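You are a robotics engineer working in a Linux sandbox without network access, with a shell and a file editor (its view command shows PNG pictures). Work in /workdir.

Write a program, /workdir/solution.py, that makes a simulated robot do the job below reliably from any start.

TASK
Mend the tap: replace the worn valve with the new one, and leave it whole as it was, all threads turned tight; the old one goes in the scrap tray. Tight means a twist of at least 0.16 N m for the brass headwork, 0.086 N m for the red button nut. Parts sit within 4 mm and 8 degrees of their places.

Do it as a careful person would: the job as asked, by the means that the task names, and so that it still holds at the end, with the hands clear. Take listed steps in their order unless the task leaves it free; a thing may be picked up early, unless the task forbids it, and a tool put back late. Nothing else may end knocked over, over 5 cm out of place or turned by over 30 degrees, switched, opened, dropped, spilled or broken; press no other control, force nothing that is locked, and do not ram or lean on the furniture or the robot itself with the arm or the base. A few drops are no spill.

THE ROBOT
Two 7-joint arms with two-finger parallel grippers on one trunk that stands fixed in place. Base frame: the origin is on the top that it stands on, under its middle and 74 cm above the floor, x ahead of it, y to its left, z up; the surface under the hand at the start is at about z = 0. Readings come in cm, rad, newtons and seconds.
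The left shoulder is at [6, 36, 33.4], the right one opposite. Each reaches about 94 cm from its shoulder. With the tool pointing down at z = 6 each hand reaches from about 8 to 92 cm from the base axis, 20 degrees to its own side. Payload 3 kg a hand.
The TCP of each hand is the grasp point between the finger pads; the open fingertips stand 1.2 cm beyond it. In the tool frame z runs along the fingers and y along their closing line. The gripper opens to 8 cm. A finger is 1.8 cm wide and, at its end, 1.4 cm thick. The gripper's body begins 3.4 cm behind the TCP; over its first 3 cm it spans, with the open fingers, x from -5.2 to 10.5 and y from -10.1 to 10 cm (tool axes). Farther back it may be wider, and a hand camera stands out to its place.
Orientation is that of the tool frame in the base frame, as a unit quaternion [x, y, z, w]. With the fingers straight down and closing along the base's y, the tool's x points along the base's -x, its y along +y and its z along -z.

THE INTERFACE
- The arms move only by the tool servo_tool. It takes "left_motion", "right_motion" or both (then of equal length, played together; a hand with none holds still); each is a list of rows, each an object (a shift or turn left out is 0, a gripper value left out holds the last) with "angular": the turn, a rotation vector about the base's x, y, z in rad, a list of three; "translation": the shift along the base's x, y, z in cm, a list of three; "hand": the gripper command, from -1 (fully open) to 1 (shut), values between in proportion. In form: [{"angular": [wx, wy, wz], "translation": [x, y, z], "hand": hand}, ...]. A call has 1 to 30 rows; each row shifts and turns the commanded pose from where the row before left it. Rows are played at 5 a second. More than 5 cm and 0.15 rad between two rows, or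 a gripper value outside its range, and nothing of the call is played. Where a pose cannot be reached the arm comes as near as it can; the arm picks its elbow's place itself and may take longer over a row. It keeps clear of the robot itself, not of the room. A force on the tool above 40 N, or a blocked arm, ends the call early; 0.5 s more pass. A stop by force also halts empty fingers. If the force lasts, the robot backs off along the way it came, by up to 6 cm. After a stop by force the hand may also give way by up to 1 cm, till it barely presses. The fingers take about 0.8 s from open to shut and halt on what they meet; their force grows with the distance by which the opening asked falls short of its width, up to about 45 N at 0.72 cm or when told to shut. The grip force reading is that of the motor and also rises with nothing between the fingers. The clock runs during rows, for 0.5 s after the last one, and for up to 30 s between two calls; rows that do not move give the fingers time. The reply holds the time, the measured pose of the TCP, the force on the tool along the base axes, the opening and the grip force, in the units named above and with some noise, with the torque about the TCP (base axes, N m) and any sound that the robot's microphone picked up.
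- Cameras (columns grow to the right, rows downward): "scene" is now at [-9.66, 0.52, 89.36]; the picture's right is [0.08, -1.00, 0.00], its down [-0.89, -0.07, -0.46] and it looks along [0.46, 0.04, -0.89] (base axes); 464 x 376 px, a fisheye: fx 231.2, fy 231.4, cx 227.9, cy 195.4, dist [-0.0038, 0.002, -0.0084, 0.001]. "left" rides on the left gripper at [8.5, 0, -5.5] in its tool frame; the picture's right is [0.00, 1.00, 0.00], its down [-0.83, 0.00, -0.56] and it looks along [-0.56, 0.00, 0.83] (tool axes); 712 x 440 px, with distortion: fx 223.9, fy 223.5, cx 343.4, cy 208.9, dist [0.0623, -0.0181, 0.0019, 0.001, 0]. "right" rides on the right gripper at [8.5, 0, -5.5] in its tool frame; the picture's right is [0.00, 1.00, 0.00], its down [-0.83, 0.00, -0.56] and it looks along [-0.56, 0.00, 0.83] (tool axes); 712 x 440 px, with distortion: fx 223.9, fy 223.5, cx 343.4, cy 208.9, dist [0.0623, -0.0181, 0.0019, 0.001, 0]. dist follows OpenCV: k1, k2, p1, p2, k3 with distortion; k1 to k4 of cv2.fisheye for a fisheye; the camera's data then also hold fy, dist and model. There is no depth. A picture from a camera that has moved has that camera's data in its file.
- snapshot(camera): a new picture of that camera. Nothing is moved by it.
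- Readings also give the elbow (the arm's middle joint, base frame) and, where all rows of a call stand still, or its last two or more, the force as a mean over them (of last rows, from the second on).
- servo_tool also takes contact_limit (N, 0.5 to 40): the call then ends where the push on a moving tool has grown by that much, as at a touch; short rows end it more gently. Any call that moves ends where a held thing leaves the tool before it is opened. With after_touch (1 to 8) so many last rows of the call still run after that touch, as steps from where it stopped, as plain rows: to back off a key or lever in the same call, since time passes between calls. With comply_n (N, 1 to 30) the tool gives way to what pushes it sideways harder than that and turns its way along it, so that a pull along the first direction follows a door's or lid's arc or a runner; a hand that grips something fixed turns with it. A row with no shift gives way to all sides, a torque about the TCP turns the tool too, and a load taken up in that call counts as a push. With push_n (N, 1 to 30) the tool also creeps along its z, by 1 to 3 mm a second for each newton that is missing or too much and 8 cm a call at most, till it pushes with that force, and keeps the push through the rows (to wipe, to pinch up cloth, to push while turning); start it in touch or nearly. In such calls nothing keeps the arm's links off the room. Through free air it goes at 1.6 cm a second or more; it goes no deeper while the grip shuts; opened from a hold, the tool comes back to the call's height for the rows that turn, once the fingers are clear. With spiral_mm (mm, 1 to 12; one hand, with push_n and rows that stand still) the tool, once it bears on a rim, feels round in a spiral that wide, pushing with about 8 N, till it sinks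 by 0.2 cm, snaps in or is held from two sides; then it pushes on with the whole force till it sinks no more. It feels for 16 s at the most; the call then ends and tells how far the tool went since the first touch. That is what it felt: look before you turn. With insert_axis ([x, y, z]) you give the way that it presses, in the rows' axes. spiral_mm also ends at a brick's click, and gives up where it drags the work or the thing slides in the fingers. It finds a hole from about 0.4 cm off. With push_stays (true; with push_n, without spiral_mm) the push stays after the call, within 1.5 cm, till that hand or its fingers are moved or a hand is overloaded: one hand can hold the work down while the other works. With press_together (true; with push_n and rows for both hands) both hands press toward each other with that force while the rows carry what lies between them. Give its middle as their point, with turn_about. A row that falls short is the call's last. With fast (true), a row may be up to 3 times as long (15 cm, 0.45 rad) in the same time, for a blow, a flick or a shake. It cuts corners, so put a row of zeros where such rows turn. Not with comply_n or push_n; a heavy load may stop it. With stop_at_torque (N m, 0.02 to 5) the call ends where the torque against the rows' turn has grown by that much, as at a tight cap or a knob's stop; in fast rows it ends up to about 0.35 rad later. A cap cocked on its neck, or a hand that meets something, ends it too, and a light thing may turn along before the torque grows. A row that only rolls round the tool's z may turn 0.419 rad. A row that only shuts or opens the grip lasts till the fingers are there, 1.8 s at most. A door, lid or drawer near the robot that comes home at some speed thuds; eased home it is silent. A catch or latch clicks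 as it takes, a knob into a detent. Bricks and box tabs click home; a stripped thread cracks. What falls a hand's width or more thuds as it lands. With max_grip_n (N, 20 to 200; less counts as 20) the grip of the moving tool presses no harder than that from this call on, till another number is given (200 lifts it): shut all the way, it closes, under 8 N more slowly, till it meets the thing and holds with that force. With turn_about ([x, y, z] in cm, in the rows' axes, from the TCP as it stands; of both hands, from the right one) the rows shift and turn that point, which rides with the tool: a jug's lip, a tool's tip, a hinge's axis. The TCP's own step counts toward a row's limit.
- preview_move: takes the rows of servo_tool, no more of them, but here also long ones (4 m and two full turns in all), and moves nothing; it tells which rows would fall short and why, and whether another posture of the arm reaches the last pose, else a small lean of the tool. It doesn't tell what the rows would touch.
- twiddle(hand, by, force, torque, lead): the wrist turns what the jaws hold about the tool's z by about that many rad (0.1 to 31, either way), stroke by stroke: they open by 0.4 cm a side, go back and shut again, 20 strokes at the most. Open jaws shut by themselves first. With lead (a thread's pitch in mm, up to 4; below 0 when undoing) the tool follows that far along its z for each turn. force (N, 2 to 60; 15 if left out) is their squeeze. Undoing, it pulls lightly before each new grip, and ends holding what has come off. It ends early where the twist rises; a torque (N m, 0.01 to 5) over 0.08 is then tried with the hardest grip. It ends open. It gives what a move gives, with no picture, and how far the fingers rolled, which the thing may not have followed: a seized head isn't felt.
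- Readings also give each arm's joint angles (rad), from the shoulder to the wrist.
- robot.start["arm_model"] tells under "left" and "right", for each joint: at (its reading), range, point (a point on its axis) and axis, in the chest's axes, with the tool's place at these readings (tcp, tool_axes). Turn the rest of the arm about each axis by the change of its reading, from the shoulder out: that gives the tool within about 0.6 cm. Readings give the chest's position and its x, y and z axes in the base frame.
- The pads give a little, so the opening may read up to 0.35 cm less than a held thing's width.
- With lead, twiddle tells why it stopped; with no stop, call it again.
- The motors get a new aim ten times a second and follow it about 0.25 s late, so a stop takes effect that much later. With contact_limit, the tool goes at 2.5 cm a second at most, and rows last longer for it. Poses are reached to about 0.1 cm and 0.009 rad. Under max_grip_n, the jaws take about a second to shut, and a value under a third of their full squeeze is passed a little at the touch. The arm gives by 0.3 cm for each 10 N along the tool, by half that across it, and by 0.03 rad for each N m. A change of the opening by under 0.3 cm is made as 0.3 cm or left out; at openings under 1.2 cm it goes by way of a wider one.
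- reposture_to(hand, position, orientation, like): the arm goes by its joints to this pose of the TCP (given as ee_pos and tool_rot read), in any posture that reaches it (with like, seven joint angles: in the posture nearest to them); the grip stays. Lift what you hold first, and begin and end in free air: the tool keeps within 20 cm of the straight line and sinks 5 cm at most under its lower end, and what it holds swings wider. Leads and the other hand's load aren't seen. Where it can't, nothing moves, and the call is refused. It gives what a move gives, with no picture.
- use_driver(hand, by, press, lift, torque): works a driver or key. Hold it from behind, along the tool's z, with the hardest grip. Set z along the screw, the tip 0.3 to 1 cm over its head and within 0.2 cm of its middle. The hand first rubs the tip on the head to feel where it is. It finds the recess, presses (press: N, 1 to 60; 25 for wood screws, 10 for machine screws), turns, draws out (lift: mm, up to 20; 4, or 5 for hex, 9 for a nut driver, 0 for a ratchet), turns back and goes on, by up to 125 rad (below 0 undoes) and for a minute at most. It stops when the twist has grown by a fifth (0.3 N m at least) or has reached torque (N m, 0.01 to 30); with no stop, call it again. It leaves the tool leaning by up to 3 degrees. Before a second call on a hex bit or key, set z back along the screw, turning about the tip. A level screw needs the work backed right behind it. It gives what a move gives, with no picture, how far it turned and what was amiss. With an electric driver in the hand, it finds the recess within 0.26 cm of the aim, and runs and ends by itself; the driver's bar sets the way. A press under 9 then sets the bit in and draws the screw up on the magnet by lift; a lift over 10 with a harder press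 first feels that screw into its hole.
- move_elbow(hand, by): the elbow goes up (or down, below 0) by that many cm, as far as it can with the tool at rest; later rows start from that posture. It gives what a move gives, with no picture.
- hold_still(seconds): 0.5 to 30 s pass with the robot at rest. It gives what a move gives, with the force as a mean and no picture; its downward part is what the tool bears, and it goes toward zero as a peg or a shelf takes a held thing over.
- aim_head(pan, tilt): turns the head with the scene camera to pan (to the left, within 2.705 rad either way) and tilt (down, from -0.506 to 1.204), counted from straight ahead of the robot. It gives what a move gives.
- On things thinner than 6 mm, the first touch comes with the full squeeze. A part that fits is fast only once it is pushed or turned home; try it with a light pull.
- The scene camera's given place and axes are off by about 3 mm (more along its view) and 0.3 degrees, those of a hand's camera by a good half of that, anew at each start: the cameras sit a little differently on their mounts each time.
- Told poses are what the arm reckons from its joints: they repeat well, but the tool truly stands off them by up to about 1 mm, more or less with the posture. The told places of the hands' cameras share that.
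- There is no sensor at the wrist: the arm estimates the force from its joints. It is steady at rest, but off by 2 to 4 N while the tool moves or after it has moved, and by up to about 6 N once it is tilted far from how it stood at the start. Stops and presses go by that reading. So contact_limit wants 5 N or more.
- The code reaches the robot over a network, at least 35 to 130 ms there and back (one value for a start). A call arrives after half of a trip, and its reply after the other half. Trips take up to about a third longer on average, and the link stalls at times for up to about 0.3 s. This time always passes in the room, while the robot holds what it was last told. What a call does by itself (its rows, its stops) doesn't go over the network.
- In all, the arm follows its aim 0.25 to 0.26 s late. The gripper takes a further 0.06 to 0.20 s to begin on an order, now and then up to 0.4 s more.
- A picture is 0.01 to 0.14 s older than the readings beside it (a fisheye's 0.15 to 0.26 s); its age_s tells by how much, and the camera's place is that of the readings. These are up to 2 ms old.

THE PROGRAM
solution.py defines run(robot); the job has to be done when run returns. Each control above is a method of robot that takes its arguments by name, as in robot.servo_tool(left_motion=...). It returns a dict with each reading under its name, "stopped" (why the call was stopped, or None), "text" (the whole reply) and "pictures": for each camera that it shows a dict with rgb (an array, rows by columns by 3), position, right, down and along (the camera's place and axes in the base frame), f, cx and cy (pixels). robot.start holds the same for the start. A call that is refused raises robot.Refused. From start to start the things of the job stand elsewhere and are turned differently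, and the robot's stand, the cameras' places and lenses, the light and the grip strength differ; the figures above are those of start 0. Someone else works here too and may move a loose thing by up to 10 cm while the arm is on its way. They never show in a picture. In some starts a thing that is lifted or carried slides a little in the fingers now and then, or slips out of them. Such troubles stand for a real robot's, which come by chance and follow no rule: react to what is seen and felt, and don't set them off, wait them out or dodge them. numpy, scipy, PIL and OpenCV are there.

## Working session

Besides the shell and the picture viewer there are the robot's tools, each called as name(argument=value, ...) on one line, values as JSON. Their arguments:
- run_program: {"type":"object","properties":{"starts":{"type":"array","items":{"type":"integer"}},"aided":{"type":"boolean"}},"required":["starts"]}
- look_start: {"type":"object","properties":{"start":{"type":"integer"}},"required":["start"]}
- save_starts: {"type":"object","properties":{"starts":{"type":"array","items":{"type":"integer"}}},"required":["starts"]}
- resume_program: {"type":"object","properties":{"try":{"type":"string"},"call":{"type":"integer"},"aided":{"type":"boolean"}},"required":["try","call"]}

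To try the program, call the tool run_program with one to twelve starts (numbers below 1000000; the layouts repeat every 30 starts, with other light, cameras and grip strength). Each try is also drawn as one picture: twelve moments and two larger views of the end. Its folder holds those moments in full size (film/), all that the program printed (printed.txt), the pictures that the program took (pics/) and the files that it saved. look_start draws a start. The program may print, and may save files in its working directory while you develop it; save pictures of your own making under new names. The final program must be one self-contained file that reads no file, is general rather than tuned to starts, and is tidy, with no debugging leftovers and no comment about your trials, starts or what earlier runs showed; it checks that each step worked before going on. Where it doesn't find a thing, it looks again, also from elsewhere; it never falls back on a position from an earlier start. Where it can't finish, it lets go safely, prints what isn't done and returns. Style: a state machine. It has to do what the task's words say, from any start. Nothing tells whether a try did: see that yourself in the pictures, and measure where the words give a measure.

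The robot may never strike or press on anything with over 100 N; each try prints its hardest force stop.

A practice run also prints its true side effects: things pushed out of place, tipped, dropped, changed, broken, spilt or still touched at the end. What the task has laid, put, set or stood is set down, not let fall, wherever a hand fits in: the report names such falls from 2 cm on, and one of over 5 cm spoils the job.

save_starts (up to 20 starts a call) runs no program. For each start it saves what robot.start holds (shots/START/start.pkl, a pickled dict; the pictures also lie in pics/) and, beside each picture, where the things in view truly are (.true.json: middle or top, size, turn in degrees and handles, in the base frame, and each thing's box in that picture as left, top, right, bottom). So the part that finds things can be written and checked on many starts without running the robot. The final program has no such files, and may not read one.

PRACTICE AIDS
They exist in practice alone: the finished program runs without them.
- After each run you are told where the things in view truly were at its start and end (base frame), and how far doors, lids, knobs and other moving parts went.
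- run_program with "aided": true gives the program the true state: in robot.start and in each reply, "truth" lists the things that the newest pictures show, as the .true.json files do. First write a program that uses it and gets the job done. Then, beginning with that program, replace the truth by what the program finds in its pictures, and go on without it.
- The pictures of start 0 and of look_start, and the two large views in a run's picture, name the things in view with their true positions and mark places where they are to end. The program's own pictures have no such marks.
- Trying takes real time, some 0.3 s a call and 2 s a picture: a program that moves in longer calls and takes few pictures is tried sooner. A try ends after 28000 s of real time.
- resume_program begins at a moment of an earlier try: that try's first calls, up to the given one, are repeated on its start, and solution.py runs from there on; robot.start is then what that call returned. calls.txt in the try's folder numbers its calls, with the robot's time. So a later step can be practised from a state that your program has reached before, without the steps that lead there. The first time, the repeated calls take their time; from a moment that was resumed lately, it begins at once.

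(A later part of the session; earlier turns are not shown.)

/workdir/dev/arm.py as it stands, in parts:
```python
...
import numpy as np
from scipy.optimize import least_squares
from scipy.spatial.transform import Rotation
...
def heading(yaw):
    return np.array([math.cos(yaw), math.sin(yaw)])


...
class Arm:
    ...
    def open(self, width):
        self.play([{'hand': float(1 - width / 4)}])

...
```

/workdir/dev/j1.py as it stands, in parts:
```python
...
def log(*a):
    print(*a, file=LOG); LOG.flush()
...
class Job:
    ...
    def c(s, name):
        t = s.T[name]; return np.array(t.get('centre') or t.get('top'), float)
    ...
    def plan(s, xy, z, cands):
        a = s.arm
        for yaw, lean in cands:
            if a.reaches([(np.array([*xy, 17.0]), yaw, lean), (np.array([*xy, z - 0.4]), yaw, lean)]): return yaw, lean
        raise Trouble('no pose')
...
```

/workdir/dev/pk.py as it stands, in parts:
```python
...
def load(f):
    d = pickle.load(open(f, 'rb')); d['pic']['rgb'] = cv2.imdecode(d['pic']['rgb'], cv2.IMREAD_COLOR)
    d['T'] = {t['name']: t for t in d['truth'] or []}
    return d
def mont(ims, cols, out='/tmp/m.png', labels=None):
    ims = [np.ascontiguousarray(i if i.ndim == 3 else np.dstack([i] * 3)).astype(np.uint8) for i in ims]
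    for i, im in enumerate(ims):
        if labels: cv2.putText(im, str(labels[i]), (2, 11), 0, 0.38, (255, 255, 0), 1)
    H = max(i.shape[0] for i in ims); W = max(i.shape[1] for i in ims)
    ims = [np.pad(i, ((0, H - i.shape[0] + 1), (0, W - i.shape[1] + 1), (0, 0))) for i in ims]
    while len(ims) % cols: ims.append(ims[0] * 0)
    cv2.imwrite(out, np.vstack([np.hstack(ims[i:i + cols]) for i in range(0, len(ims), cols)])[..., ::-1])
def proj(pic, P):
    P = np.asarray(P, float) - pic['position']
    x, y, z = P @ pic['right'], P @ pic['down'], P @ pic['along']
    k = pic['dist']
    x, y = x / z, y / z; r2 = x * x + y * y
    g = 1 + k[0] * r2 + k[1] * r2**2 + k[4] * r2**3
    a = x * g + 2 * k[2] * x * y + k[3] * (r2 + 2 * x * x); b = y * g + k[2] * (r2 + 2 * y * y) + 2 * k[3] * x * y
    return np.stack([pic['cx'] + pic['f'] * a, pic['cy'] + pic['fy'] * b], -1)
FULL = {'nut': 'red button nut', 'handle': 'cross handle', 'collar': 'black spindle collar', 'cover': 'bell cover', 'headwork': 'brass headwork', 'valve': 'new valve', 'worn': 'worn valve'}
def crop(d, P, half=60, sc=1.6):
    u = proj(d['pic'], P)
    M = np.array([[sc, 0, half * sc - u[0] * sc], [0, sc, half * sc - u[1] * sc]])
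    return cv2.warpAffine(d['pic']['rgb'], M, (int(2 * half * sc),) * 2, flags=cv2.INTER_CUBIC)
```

run_program(starts=[0,2,8,26,28,29], aided=true)

```text
start 0: the program crashed; ended at 328 s after 217 calls; force stops 0; side effects: tp valve old was dropped, not set down; picture: runs/023_start0/film.png
truly, at the start (base frame, cm): pillar tap middle [21.2, 8.4, 4.8], turned -124.0 degrees; new valve middle [27.3, 26.7, 2.6], turned -92.0 degrees; bell cover middle [22.5, 7.6, 11.0], turned -124.0 degrees; cross handle middle [22.5, 7.6, 14.4], turned -124.0 degrees; scrap top [29.6, -24.2, 0.4], turned -96.0 degrees; tap leaflet middle [49.3, 43.3, 13.3], turned -84.0 degrees; orange t-shirt middle [59.3, 3.9, 3.6], its own corners (two of the hem, then the upper outer ends) [[51.4, 3.5, 0.5], [58.6, 4.3, 0.5], [64.2, -5.9, 0.5], [53.8, 11.6, 0.5]], the middle of its top edge [67.7, 1.6, 0.9], 21% lying open; white washing tub middle [59.0, 3.0, 4.5], turned -90.0 degrees; spares board middle [27.3, 26.7, 0.5], turned -92.0 degrees
truly, at the end (base frame, cm): 
Traceback (most recent call last):
  File "solution.py", line 411, in run
    try: job.run()
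         ~~~~~~~^^
  File "solution.py", line 355, in run
    s.busy = WORN.name; s.take(WORN, 0.8, lean); s.put(WORN, spot, yaw, 0.4 + 0.5 * abs(lean), lean)
                                                 ~~~~~^^^^^^^^^^^^^^^^^^^^^^^^^^^^^^^^^^^^^^^^^^^^^^
  File "solution.py", line 397, in put
    t = s.T[part.name]; log('   LANDED', part.name, 'v', step * 5, 'at', r2(s.c(part.name)[:2] - xy), t['centre'][2], 'tilt', t.get('tilt'), 'fresh' if t['seen'] == s.n else 'UNSEEN')
        ~~~^^^^^^^^^^^
KeyError: 'worn valve'

start 2: the program ran to its end; ended at 381 s after 248 calls; force stops 3, the hardest at 121 N; side effects: tp valve old was dropped, not set down; picture: runs/023_start2/film.png
truly, at the start (base frame, cm): pillar tap middle [23.0, 9.9, 4.8], turned -115.0 degrees; new valve middle [27.0, 42.0, 2.6], turned -90.0 degrees; bell cover middle [24.3, 9.3, 11.0], turned -115.0 degrees; cross handle middle [24.3, 9.3, 14.4], turned -115.0 degrees; scrap top [31.6, -13.3, 0.4], turned -73.0 degrees; tap leaflet middle [49.2, 55.8, 13.3], turned -92.0 degrees; spares board middle [27.0, 42.0, 0.5], turned -90.0 degrees; orange t-shirt middle [59.3, 18.9, 3.6], its own corners (two of the hem, then the upper outer ends) [[51.4, 18.5, 0.5], [58.6, 19.3, 0.5], [64.2, 9.1, 0.5], [53.8, 26.6, 0.5]], the middle of its top edge [67.7, 16.6, 0.9], 21% lying open; white washing tub middle [59.0, 18.0, 4.5], turned -90.0 degrees; scrap tray middle [31.6, -13.3, 1.3], turned -73.0 degrees
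truly, at the end (base frame, cm): pillar tap middle [23.0, 9.9, 4.8], turned -115.0 degrees; new valve middle [27.0, 42.0, 2.6], turned -90.0 degrees; bell cover middle [41.3, -10.8, 1.5], turned -98.0 degrees; black spindle collar middle [57.0, -5.3, 0.6], turned -118.0 degrees; cross handle middle [36.6, -23.6, 0.7], turned 154.0 degrees; brass headwork middle [40.9, -4.8, 1.0], turned -5.0 degrees; worn valve middle [53.2, -16.1, 0.7], turned -42.0 degrees; scrap top [33.7, -15.6, 0.4], turned -74.0 degrees; scrap tray middle [33.7, -15.6, 1.3], turned -74.0 degrees; white washing tub middle [59.0, 18.0, 4.5], turned -90.0 degrees; orange t-shirt middle [59.3, 18.9, 3.6], its own corners (two of the hem, then the upper outer ends) [[51.4, 18.5, 0.5], [58.6, 19.3, 0.5], [64.2, 9.1, 0.5], [53.8, 26.6, 0.5]], the middle of its top edge [67.7, 16.6, 0.9], 21% lying open; tap leaflet middle [49.2, 55.8, 13.3], turned -92.0 degrees

start 8: the program crashed; ended at 269 s after 177 calls; force stops 0; side effects: tp valve old was dropped, not set down; picture: runs/023_start8/film.png
truly, at the start (base frame, cm): pillar tap middle [26.3, 15.8, 4.8], turned -54.0 degrees; new valve middle [27.0, 42.0, 2.6], turned -90.0 degrees; bell cover middle [27.5, 16.7, 11.0], turned -54.0 degrees; black spindle collar middle [27.5, 16.7, 13.1], turned -54.0 degrees; cross handle middle [27.5, 16.7, 14.4], turned -54.0 degrees; scrap top [28.1, -14.1, 0.4], turned -78.0 degrees; tap leaflet middle [49.3, 58.7, 13.3], turned -89.0 degrees; orange t-shirt middle [59.3, 18.9, 3.6], its own corners (two of the hem, then the upper outer ends) [[51.4, 18.5, 0.5], [58.6, 19.3, 0.5], [64.2, 9.1, 0.5], [53.8, 26.6, 0.5]], the middle of its top edge [67.7, 16.6, 0.9], 21% lying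 open; white washing tub middle [59.0, 18.0, 4.5], turned -90.0 degrees; scrap tray middle [28.1, -14.1, 1.3], turned -78.0 degrees; spares board middle [27.0, 42.0, 0.5], turned -90.0 degrees
truly, at the end (base frame, cm): 
Traceback (most recent call last):
  File "solution.py", line 411, in run
    try: job.run()
         ~~~~~~~^^
  File "solution.py", line 355, in run
    s.busy = WORN.name; s.take(WORN, 0.8, lean); s.put(WORN, spot, yaw, 0.4 + 0.5 * abs(lean), lean)
                                                 ~~~~~^^^^^^^^^^^^^^^^^^^^^^^^^^^^^^^^^^^^^^^^^^^^^^
  File "solution.py", line 397, in put
    t = s.T[part.name]; log('   LANDED', part.name, 'v', step * 5, 'at', r2(s.c(part.name)[:2] - xy), t['centre'][2], 'tilt', t.get('tilt'), 'fresh' if t['seen'] == s.n else 'UNSEEN')
        ~~~^^^^^^^^^^^
KeyError: 'worn valve'

start 26: the program crashed; ended at 303 s after 195 calls; force stops 0; side effects: tp valve old was dropped, not set down; picture: runs/023_start26/film.png
truly, at the start (base frame, cm): pillar tap middle [29.9, 10.3, 4.8], turned -123.0 degrees; new valve middle [32.3, 40.4, 2.6], turned -90.0 degrees; bell cover middle [31.2, 9.5, 11.0], turned -123.0 degrees; black spindle collar middle [31.2, 9.5, 13.1], turned -123.0 degrees; cross handle middle [31.2, 9.5, 14.4], turned -123.0 degrees; red button nut middle [31.2, 9.5, 15.6], turned -123.0 degrees; scrap top [34.9, -9.7, 0.4], turned -67.0 degrees; tap leaflet middle [53.8, 58.5, 13.3], turned -89.0 degrees; spares board middle [32.3, 40.4, 0.5], turned -90.0 degrees; orange t-shirt middle [64.3, 18.9, 3.6], its own corners (two of the hem, then the upper outer ends) [[56.4, 18.5, 0.5], [63.6, 19.3, 0.5], [69.2, 9.1, 0.5], [58.8, 26.6, 0.5]], the middle of its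 top edge [72.7, 16.6, 0.9], 21% lying open; scrap tray middle [34.9, -9.7, 1.3], turned -67.0 degrees; white washing tub middle [64.0, 18.0, 4.5], turned -90.0 degrees
truly, at the end (base frame, cm): 
Traceback (most recent call last):
  File "solution.py", line 411, in run
    try: job.run()
         ~~~~~~~^^
  File "solution.py", line 355, in run
    s.busy = WORN.name; s.take(WORN, 0.8, lean); s.put(WORN, spot, yaw, 0.4 + 0.5 * abs(lean), lean)
                                                 ~~~~~^^^^^^^^^^^^^^^^^^^^^^^^^^^^^^^^^^^^^^^^^^^^^^
  File "solution.py", line 397, in put
    t = s.T[part.name]; log('   LANDED', part.name, 'v', step * 5, 'at', r2(s.c(part.name)[:2] - xy), t['centre'][2], 'tilt', t.get('tilt'), 'fresh' if t['seen'] == s.n else 'UNSEEN')
        ~~~^^^^^^^^^^^
KeyError: 'worn valve'

start 28: the program crashed; ended at 322 s after 207 calls; force stops 0; side effects: none; picture: runs/023_start28/film.png
truly, at the start (base frame, cm): pillar tap middle [22.4, 21.1, 4.8], turned -69.0 degrees; new valve middle [32.0, 37.0, 2.6], turned -90.0 degrees; bell cover middle [23.8, 21.7, 11.0], turned -69.0 degrees; cross handle middle [23.8, 21.7, 14.4], turned -69.0 degrees; scrap top [33.0, -18.7, 0.4], turned -104.0 degrees; tap leaflet middle [54.2, 52.2, 13.3], turned -94.0 degrees; orange t-shirt middle [64.3, 13.9, 3.6], its own corners (two of the hem, then the upper outer ends) [[56.4, 13.5, 0.5], [63.6, 14.3, 0.5], [69.2, 4.1, 0.5], [58.8, 21.6, 0.5]], the middle of its top edge [72.7, 11.6, 0.9], 21% lying open; white washing tub middle [64.0, 13.0, 4.5], turned -90.0 degrees; spares board middle [32.0, 37.0, 0.5], turned -90.0 degrees
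truly, at the end (base frame, cm): pillar tap middle [25.4, 22.3, 4.8], turned -74.0 degrees; new valve middle [34.1, 37.6, 2.6], turned -77.0 degrees; bell cover middle [19.0, 2.0, 2.2], turned -78.0 degrees; black spindle collar middle [14.5, 3.6, 0.6], turned 148.0 degrees; cross handle middle [20.0, -0.9, 0.7], turned 173.0 degrees; brass headwork middle [26.9, 22.7, 12.3], turned -73.0 degrees; scrap top [33.0, -18.7, 0.4], turned -104.0 degrees; scrap tray middle [33.0, -18.7, 1.3], turned -104.0 degrees; tap leaflet middle [54.2, 52.2, 13.3], turned -94.0 degrees; white washing tub middle [64.0, 13.0, 4.5], turned -90.0 degrees; orange t-shirt middle [64.3, 13.9, 3.6], its own corners (two of the hem, then the upper outer ends) [[56.4, 13.5, 0.5], [63.6, 14.3, 0.5], [69.2, 4.1, 0.5], [58.8, 21.6, 0.5]], the middle of its top edge [72.7, 11.6, 0.9], 21% lying open
Traceback (most recent call last):
  File "solution.py", line 411, in run
    try: job.run()
         ~~~~~~~^^
  File "solution.py", line 355, in run
    s.busy = WORN.name; s.take(WORN, 0.8, lean); s.put(WORN, spot, yaw, 0.4 + 0.5 * abs(lean), lean)
                                                 ~~~~~^^^^^^^^^^^^^^^^^^^^^^^^^^^^^^^^^^^^^^^^^^^^^^
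  File "solution.py", line 397, in put
    t = s.T[part.name]; log('   LANDED', part.name, 'v', step * 5, 'at', r2(s.c(part.name)[:2] - xy), t['centre'][2], 'tilt', t.get('tilt'), 'fresh' if t['seen'] == s.n else 'UNSEEN')
        ~~~^^^^^^^^^^^
KeyError: 'worn valve'

start 29: the program ran to its end; ended at 401 s after 265 calls; force stops 2, the hardest at 191 N; side effects: tp scrap was pushed out of place; tp valve old was dropped, not set down; picture: runs/023_start29/film.png
truly, at the start (base frame, cm): pillar tap middle [35.1, 15.0, 4.8], turned -59.0 degrees; new valve middle [27.3, 35.5, 2.6], turned -96.0 degrees; bell cover middle [36.4, 15.8, 11.0], turned -59.0 degrees; black spindle collar middle [36.4, 15.8, 13.1], turned -59.0 degrees; cross handle middle [36.4, 15.8, 14.4], turned -59.0 degrees; red button nut middle [36.4, 15.8, 15.6], turned -59.0 degrees; scrap top [27.6, -14.9, 0.4], turned -56.0 degrees; tap leaflet middle [47.7, 52.0, 13.3], turned -92.0 degrees; orange t-shirt middle [59.3, 13.9, 3.6], its own corners (two of the hem, then the upper outer ends) [[51.4, 13.5, 0.5], [58.6, 14.3, 0.5], [64.2, 4.1, 0.5], [53.8, 21.6, 0.5]], the middle of its top edge [67.7, 11.6, 0.9], 21% lying open; white washing tub middle [59.0, 13.0, 4.5], turned -90.0 degrees; spares board middle [27.3, 35.5, 0.5], turned -96.0 degrees
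truly, at the end (base frame, cm): pillar tap middle [35.1, 15.0, 4.8], turned -59.0 degrees; new valve middle [27.3, 35.5, 2.6], turned -96.0 degrees; bell cover middle [43.4, -10.3, 1.5], turned -6.0 degrees; black spindle collar middle [54.2, -13.0, 1.0], turned 155.0 degrees; cross handle middle [41.3, -21.0, 0.7], turned -85.0 degrees; brass headwork middle [24.9, 12.4, 1.0], turned 92.0 degrees; red button nut middle [58.9, -15.3, 0.6], turned 83.0 degrees; worn valve middle [48.6, -14.8, 0.7], turned 24.0 degrees; scrap top [33.3, -16.0, 0.4], turned -55.0 degrees; scrap tray middle [33.3, -16.0, 1.3], turned -55.0 degrees; white washing tub middle [59.0, 13.0, 4.5], turned -90.0 degrees; orange t-shirt middle [59.3, 13.9, 3.6], its own corners (two of the hem, then the upper outer ends) [[51.4, 13.5, 0.5], [58.6, 14.3, 0.5], [64.2, 4.1, 0.5], [53.8, 21.6, 0.5]], the middle of its top edge [67.7, 11.6, 0.9], 21% lying open; tap leaflet middle [47.7, 52.0, 13.3], turned -92.0 degrees
```

```bash
cd /workdir; cat runs/023_*/log.txt | grep -E "LANDED" | sort | cut -c10-100; grep -hE "REAL|TROUBLE|MOVED" runs/023_*/log.txt | cut -c1-150;  grep -h elbow runs/023_start0/log.txt; grep -h LIES runs/023_*/log.txt | head -4
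```

```text
 bell cover v 10.0 at [-1.0, 0.0] 2.2 tilt 24 fresh
 bell cover v 10.0 at [-2.5, 6.9] 1.5 tilt 0 fresh
 bell cover v 10.0 at [-20.5, 31.6] 11.0 tilt 0 UNSEEN
 bell cover v 10.0 at [-7.5, 18.7] 11.0 tilt 0 UNSEEN
 bell cover v 10.0 at [2.4, 2.7] 1.5 tilt 180 fresh
 bell cover v 17.5 at [-0.1, 4.6] 1.5 tilt 0 fresh
 bell cover v 17.5 at [-16.8, 18.5] 11.0 tilt 0 UNSEEN
 bell cover v 17.5 at [-2.7, 7.2] 1.5 tilt 0 fresh
 bell cover v 17.5 at [0.8, 3.2] 1.5 tilt 0 fresh
 bell cover v 17.5 at [4.2, 3.1] 1.5 tilt 0 fresh
 black spindle collar v 10.0 at [-0.3, 2.4] 0.6 tilt 0 fresh
 black spindle collar v 10.0 at [-1.2, 2.9] 0.6 tilt 0 fresh
 black spindle collar v 10.0 at [-12.5, 24.7] 13.1 tilt 0 UNSEEN
 black spindle collar v 10.0 at [0.9, 1.1] 0.6 tilt 0 fresh
 black spindle collar v 10.0 at [1.4, 3.8] 1.0 tilt 90 fresh
 black spindle collar v 17.5 at [-0.2, 5.7] 0.6 tilt 0 fresh
 black spindle collar v 17.5 at [-0.8, 3.6] 0.6 tilt 0 fresh
 black spindle collar v 17.5 at [-14.2, 14.7] 13.1 tilt 0 fresh
 black spindle collar v 17.5 at [-3.8, 10.6] 1.0 tilt 90 fresh
 black spindle collar v 17.5 at [3.2, -0.8] 0.6 tilt 0 fresh
 black spindle collar v 17.5 at [4.0, 4.7] 0.6 tilt 0 fresh
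 brass headwork v 10.0 at [-9.5, 17.6] 12.3 tilt 0 UNSEEN
 brass headwork v 10.0 at [7.5, 18.7] 12.3 tilt 0 UNSEEN
 brass headwork v 17.5 at [-4.1, 19.7] 12.3 tilt 0 fresh
 brass headwork v 17.5 at [-4.1, 5.2] 1.0 tilt 104 fresh
 brass headwork v 17.5 at [10.2, 17.5] 12.3 tilt 0 UNSEEN
 brass headwork v 17.5 at [3.9, 9.4] 1.0 tilt 104 fresh
 cross handle v 10.0 at [-11.4, 0.1] 0.7 tilt 180 fresh
 cross handle v 10.0 at [-2.9, 2.0] 0.7 tilt 0 fresh
 cross handle v 10.0 at [-4.6, 1.0] 0.7 tilt 180 fresh
 cross handle v 10.0 at [0.1, 1.4] 0.7 tilt 0 fresh
 cross handle v 10.0 at [0.6, 1.8] 0.7 tilt 0 fresh
 cross handle v 10.0 at [1.1, 3.3] 0.7 tilt 0 fresh
 cross handle v 17.5 at [-0.1, 2.2] 0.7 tilt 0 fresh
 cross handle v 17.5 at [-0.5, 4.4] 0.7 tilt 0 fresh
 cross handle v 17.5 at [-1.3, 2.6] 0.7 tilt 0 fresh
 cross handle v 17.5 at [-2.5, 0.5] 0.7 tilt 0 fresh
 cross handle v 17.5 at [-6.1, 2.3] 0.7 tilt 180 fresh
 cross handle v 17.5 at [0.0, -1.4] 0.7 tilt 180 fresh
 cross handle v 17.5 at [1.3, 0.0] 0.7 tilt 0 fresh
 cross handle v 17.5 at [1.3, 4.7] 0.7 tilt 0 fresh
 red button nut v 10.0 at [-5.0, 10.0] 0.9 tilt 87 fresh
 red button nut v 10.0 at [1.3, 1.7] 0.6 tilt 0 fresh
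 red button nut v 10.0 at [1.6, 1.9] 0.6 tilt 0 fresh
 red button nut v 17.5 at [-0.5, 6.8] 0.6 tilt 180 fresh
 red button nut v 17.5 at [-19.8, 1.9] 0.9 tilt 87 fresh
 red button nut v 17.5 at [-26.9, 7.2] 1.0 tilt 180 fresh
 red button nut v 17.5 at [1.5, 5.7] 0.6 tilt 180 fresh
 red button nut v 17.5 at [1.7, 2.9] 0.6 tilt 0 fresh
 red button nut v 17.5 at [1.9, -0.3] 0.6 tilt 180 fresh
 worn valve v 10.0 at [2.2, 3.9] 0.7 tilt 107 fresh
 worn valve v 17.5 at [-2.4, 10.2] 0.7 tilt 107 fresh
 worn valve v 17.5 at [2.7, 6.1] 1.7 tilt 0 fresh
   MOVED scrap [31.6, -13.3, 0.4] -> [31.3, -13.3, 0.4] -74.0 None
   MOVED scrap tray [31.6, -13.3, 1.3] -> [31.3, -13.3, 1.3] -74.0 0
   MOVED red button nut [25.1, -10.8, 1.0] -> [26.9, -12.7, 1.0] 167.0 180
   MOVED scrap [31.3, -13.3, 0.4] -> [33.2, -15.5, 0.4] -74.0 None
   MOVED scrap tray [31.3, -13.3, 1.3] -> [33.2, -15.5, 1.3] -74.0 0
   MOVED red button nut [26.9, -12.7, 1.0] -> [27.6, -12.6, 1.0] 166.0 180
   MOVED scrap [33.2, -15.5, 0.4] -> [33.7, -15.6, 0.4] -74.0 None
   MOVED scrap tray [33.2, -15.5, 1.3] -> [33.7, -15.6, 1.3] -74.0 0
TROUBLE enough
   REAL SLIP
   MOVED black spindle collar [23.8, 21.7, 13.1] -> [19.9, 6.6, 3.6] -65.0 0
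   MOVED black spindle collar [19.9, 6.6, 3.6] -> [14.5, 3.6, 0.6] 148.0 180
   MOVED pillar tap [22.4, 21.1, 4.8] -> [25.4, 22.3, 4.8] -74.0 0
   MOVED new valve [32.0, 37.0, 2.6] -> [34.1, 37.6, 2.6] -77.0 0
   MOVED spares board [32.0, 37.0, 0.5] -> [34.2, 37.6, 0.5] -76.0 0
   MOVED scrap [27.6, -14.9, 0.4] -> [30.9, -15.1, 0.4] -56.0 None
   MOVED scrap tray [27.6, -14.9, 1.3] -> [30.9, -15.1, 1.3] -56.0 0
   MOVED scrap [30.9, -15.1, 0.4] -> [33.3, -16.0, 0.4] -55.0 None
   MOVED scrap tray [30.9, -15.1, 1.3] -> [33.3, -16.0, 1.3] -55.0 0
   MOVED black spindle collar [50.4, -11.2, 1.0] -> [54.2, -13.0, 1.0] 155.0 90
TROUBLE enough
   elbow [-0.199, 0.002, 0.398, 2.386, 0.005, 0.752, 0.194] -> [-0.199, 0.0, 0.398, 2.384, 0.005, 0.754, 0.194] dt 0.8 err [0.01, -0.01, 0.06] None
   elbow [-0.644, -0.3, 0.731, 2.639, 0.293, 0.756, -0.154] -> [-0.3, -0.244, 0.375, 2.644, 0.133, 0.733, -0.033] dt 1.3 err [0.1, 0.07, -0.02] None
   elbow [-0.208, -0.052, 0.529, 2.44, 0.037, 0.749, -1.204] -> [-0.208, -0.052, 0.529, 2.442, 0.037, 0.749, -1.204] dt 0.8 err [-0.03, 0.04, 0.01] None
   elbow [-0.187, -0.3, 0.616, 2.662, 0.25, 0.744, -1.276] -> [0.374, -0.25, 0.035, 2.669, 0.007, 0.724, -1.096] dt 1.6 err [-0.01, 0.01, 0.0] None
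   elbow [-1.36, 0.454, 2.169, 2.665, -0.515, 0.813, -0.267] -> [-1.709, 0.323, 2.532, 2.684, -0.265, 0.744, -0.45] dt 1.3 err [-0.01, -0.02, -0.04] None
   LIES {'name': 'red button nut', 'centre': [48.5, -26.2, 0.6], 'size': [1.9, 1.9, 1.2], 'yaw': 71.0, 'tilt': 180, 'foot_top_z': [0.0, 1.2], 'seen': 13}
   LIES {'name': 'cross handle', 'centre': [41.0, -33.4, 0.7], 'size': [5.8, 5.8, 1.3], 'yaw': 31.0, 'tilt': 180, 'foot_top_z': [0.0, 1.3], 'seen': 18}
   LIES {'name': 'brass headwork', 'centre': [40.9, -4.8, 1.0], 'size': [2.6, 3.0, 6.7], 'yaw': -5.0, 'tilt': 104, 'foot_top_z': [-1.1, 3.0], 'seen': 26}
   LIES {'name': 'worn valve', 'centre': [53.2, -16.1, 0.7], 'size': [2.1, 2.1, 3.3], 'yaw': -42.0, 'tilt': 107, 'foot_top_z': [-1.1, 2.6], 'seen': 31}
```

```bash
cd /workdir; python3 - <<'E'
import sys; sys.path.insert(0,'dev')
from pk import *
ims=[];L=[]
for f in sorted(glob.glob('runs/023*/*lying_*.pk'),key=lambda f:f.split('_')[-1]):
    p=f.split('_')[-1][:-3]; p='worn' if p=='valve' else p
    d=load(f); t=d['known'][FULL[p]]
    if p=='handle': continue
    h=64 if p in('cover','headwork') else 40
    ims.append(crop(d,t['centre'],h,80/h)); L.append('%s %s'%(p,t['tilt']))
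mont(ims,8,labels=L)
ims=[load(f)['pic']['rgb'][:330,60:660] for f in (sorted(glob.glob('runs/023_start29/*wide_valve.pk'))[-1],sorted(glob.glob('runs/023_start2/*wide_valve.pk'))[-1])]
a=cv2.imread('/tmp/m.png')[...,::-1]; mont([a,np.hstack(ims)],1)
E
```

```text
(no output)
```

View /tmp/m.png

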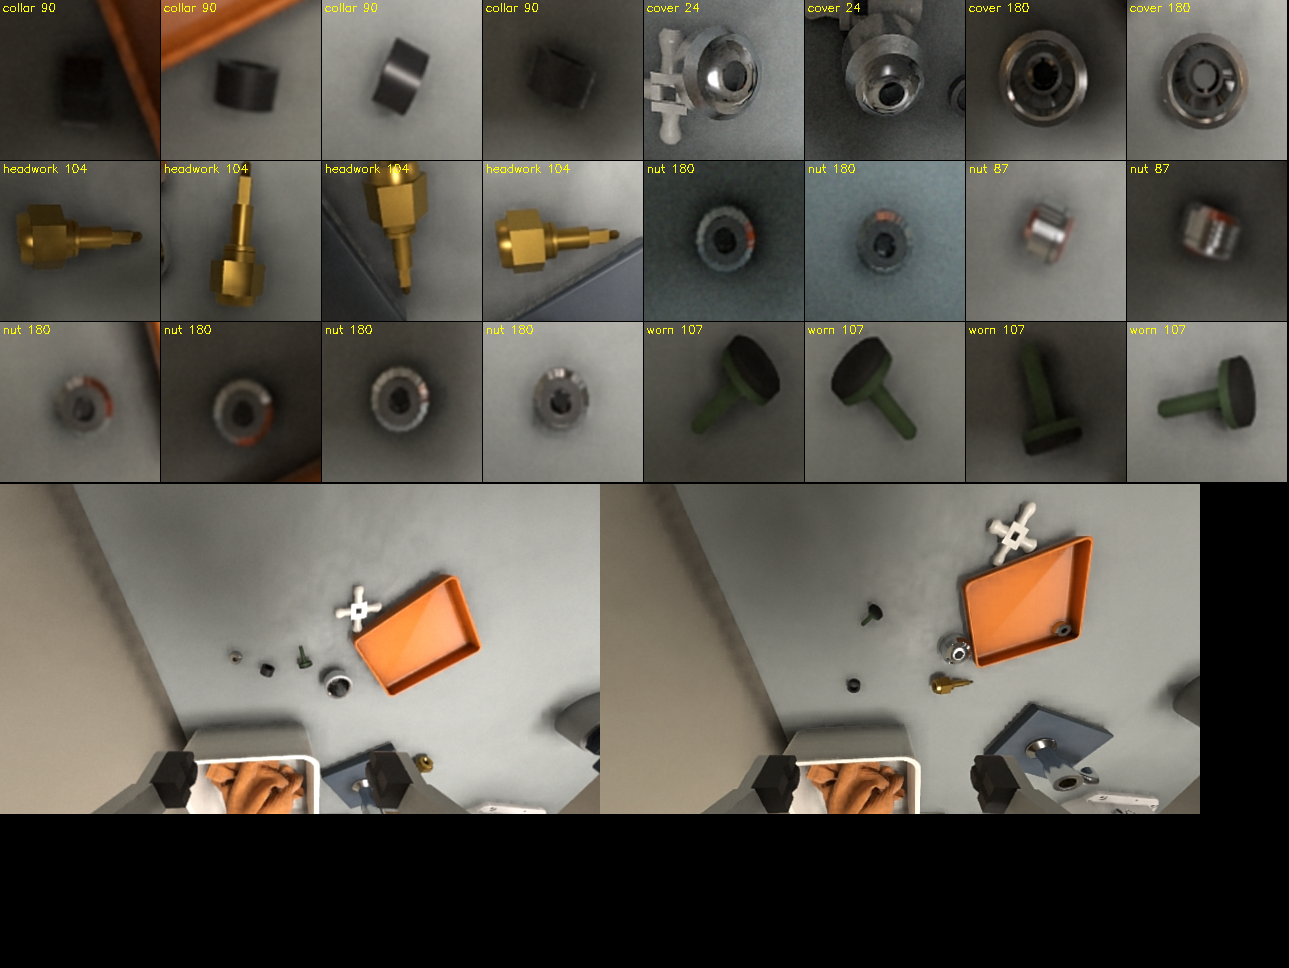

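```bash
cd /workdir/dev; cat > view.py <<'E'

# ---------------------------------------------------------------------------------------------
# Seeing. A picture of the hand camera is redrawn as a plan of a level plane; things are found by
# laying the outline that they would have on the edges in that plan.
# ---------------------------------------------------------------------------------------------

class View:
    """A picture of the hand camera, with its place put right by the error of the camera's mount."""

    def __init__(self, picture, mount):
        self.picture = picture
        told = np.array([picture['right'], picture['down'], picture['along']], float).T
        self.origin = np.asarray(picture['position'], float) + told @ mount[:3]
        self.axes = told @ Rotation.from_rotvec(mount[3:]).as_matrix()

    def pixels(self, points):
        """Where points show in the picture, and whether they do so above the fingers."""
        picture = self.picture
        k1, k2, p1, p2, k3 = picture['dist']
        local = (points - self.origin) @ self.axes
        depth = np.maximum(local[..., 2], 1e-3)
        x, y = local[..., 0] / depth, local[..., 1] / depth
        square = np.minimum(x * x + y * y, 4.0)
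        gain = 1 + square * (k1 + square * (k2 + square * k3))
        u = picture['cx'] + picture['f'] * (x * gain + 2 * p1 * x * y + p2 * (square + 2 * x * x))
        v = picture['cy'] + picture['fy'] * (y * gain + 2 * p2 * x * y + p1 * (square + 2 * y * y))
        rows, columns = picture['rgb'].shape[:2]
        return u, v, (square < 3.3) & (y < 0.24) & (u > 1) & (u < columns - 2) & (v > 1) & (v < rows - 2)

    def cast(self, points, z):
        """Where the rays from the camera through the points meet the level z."""
        rays = points - self.origin
        return self.origin[:2] + rays[..., :2] * (z - self.origin[2]) / rays[..., 2:]


class Plan:
    """A view redrawn on a square of the level z; the array's rows go along x, its columns along y."""

    def __init__(self, view, middle, half, z, cell):
        self.view, self.z, self.cell = view, z, cell
        self.corner = np.asarray(middle[:2], float) - half
        steps = np.arange(round(2 * half / cell) + 1) * cell
        self.xy = self.corner + np.stack(np.meshgrid(steps, steps, indexing='ij'), -1)
        points = np.dstack([self.xy, np.full(self.xy.shape[:2], z)])
        u, v, self.seen = view.pixels(points)
        self.pixel = np.linalg.norm(points - view.origin, axis=-1) / view.picture['f']
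        blur = max(0.7, 0.5 * cell / self.pixel[len(steps) // 2, len(steps) // 2])
        smooth = cv2.GaussianBlur(np.asarray(view.picture['rgb'], np.float32), (0, 0), blur)
        self.rgb = cv2.remap(smooth, u.astype(np.float32), v.astype(np.float32), cv2.INTER_CUBIC,
                             borderMode=cv2.BORDER_REPLICATE).clip(0, 255)
        self.tone = np.log(self.rgb + 12)
        scale = (np.maximum(self.pixel / cell, 1) * self.seen / 8)[..., None].astype(np.float32)
        along_x = cv2.Sobel(self.tone, cv2.CV_32F, 0, 1) * scale
        along_y = cv2.Sobel(self.tone, cv2.CV_32F, 1, 0) * scale
        self.steepness = np.sqrt(np.mean(along_x ** 2 + along_y ** 2, -1))
        self.slopes = np.dstack([np.mean(along_x ** 2 - along_y ** 2, -1), np.mean(2 * along_x * along_y, -1)])
        self.edges = self.slopes / (self.steepness ** 2 + 0.03 ** 2)[..., None]

    def lay(self, outline):
        """An outline of short strokes as places in cells and as the edge values that they call for."""
        ends = (self.view.cast(outline, self.z) - self.corner) / self.cell
        run = ends[:, 1] - ends[:, 0]
        length = np.linalg.norm(run, axis=1)
        doubled = 2 * np.arctan2(run[:, 1], run[:, 0])
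        return ends.mean(1), -np.stack([np.cos(doubled), np.sin(doubled)], 1) * (length / length.sum())[:, None]

    def score(self, outline, sharp=False):
        """How well the edges follow an outline, from about 0 to 1. Sharp favours the steepest line."""
        places, wanted = self.lay(outline)
        field = self.slopes / (self.steepness ** 2 + 0.15 ** 2)[..., None] if sharp else self.edges
        found = np.stack([map_coordinates(field[..., k], places.T, order=1) for k in (0, 1)], 1)
        return float(np.sum(found * wanted))

    def slide(self, outline, reach):
        """The best score of an outline shifted by up to reach, and that shift."""
        places, wanted = self.lay(outline)
        cells = math.ceil(reach / self.cell)
        places = np.round(places).astype(int)
        low, size = places.min(0), np.ptp(places, axis=0) + 1
        stencil = np.zeros((*size, 2), np.float32)
        np.add.at(stencil, tuple((places - low).T), wanted)
        move = np.float32([[1, 0, cells - low[1]], [0, 1, cells - low[0]]])
        window = cv2.warpAffine(self.edges, move, tuple(int(n) for n in size[::-1] + 2 * cells))
        scores = cv2.matchTemplate(window, stencil, cv2.TM_CCORR)
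        best = np.unravel_index(np.argmax(scores), scores.shape)
        return float(scores[best]), (np.array(best) - cells) * self.cell

E
sed -i 's/^from scipy.optimize import least_squares/from scipy.ndimage import map_coordinates\nfrom scipy.optimize import least_squares, minimize/' arm.py
cat > t_prof.py <<'E'
exec(open('/workdir/dev/arm.py').read()); exec(open('/workdir/dev/view.py').read())
import sys; sys.path.insert(0,'/workdir/dev')
from pk import *
def side(d,c,z0,z1,w=2.4,res=55):
    pic=d['pic']; n=np.array(pic['position'][:2])-c[:2]; n/=np.linalg.norm(n); t=np.array([-n[1],n[0]])
    U,Z=np.meshgrid(np.arange(-w,w,1/res),np.arange(z1,z0,-1/res))
    uv=proj(pic,np.stack([c[0]+U*t[0],c[1]+U*t[1],Z],-1)).astype(np.float32)
    im=cv2.remap(pic['rgb'],uv[...,0],uv[...,1],cv2.INTER_CUBIC); im=((im/255.)**.6*255).astype(np.uint8)
    return im
R='/workdir/runs/'
ims=[]
for r in ('022_start3','022_start10'):
  for tag in ('tap_whole','tap_handle','tap_cover','tap_headwork','tap_worn','tap_new','tap_collar2'):
    d=load(sorted(glob.glob(R+r+f'/*{tag}.pk'))[0]); c=np.array(d['known']['pillar tap']['centre']); y=math.radians(d['known']['pillar tap']['yaw']+90); c=c[:2]+1.5*heading(y)
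    ims.append(crop(d,[*c,13],50,1.8))
mont(ims,7,'/tmp/a.png')
ims=[]
for r in ('022_start3','022_start23'):
    d=load(sorted(glob.glob(R+r+'/*survey.pk'))[0]); v=View(d['pic'],np.zeros(6)); p=Plan(v,(35,8),45,0.5,0.2)
    ims.append((p.rgb*p.seen[...,None])[::-1,::-1][150:]); ims.append(np.clip(p.steepness*2500,0,255)[::-1,::-1][150:])
mont(ims,2,'/tmp/b.png')
mont([cv2.imread('/tmp/a.png')[...,::-1],cv2.imread('/tmp/b.png')[...,::-1]],1)
E
python3 t_prof.py
```

```text
(no output)
```

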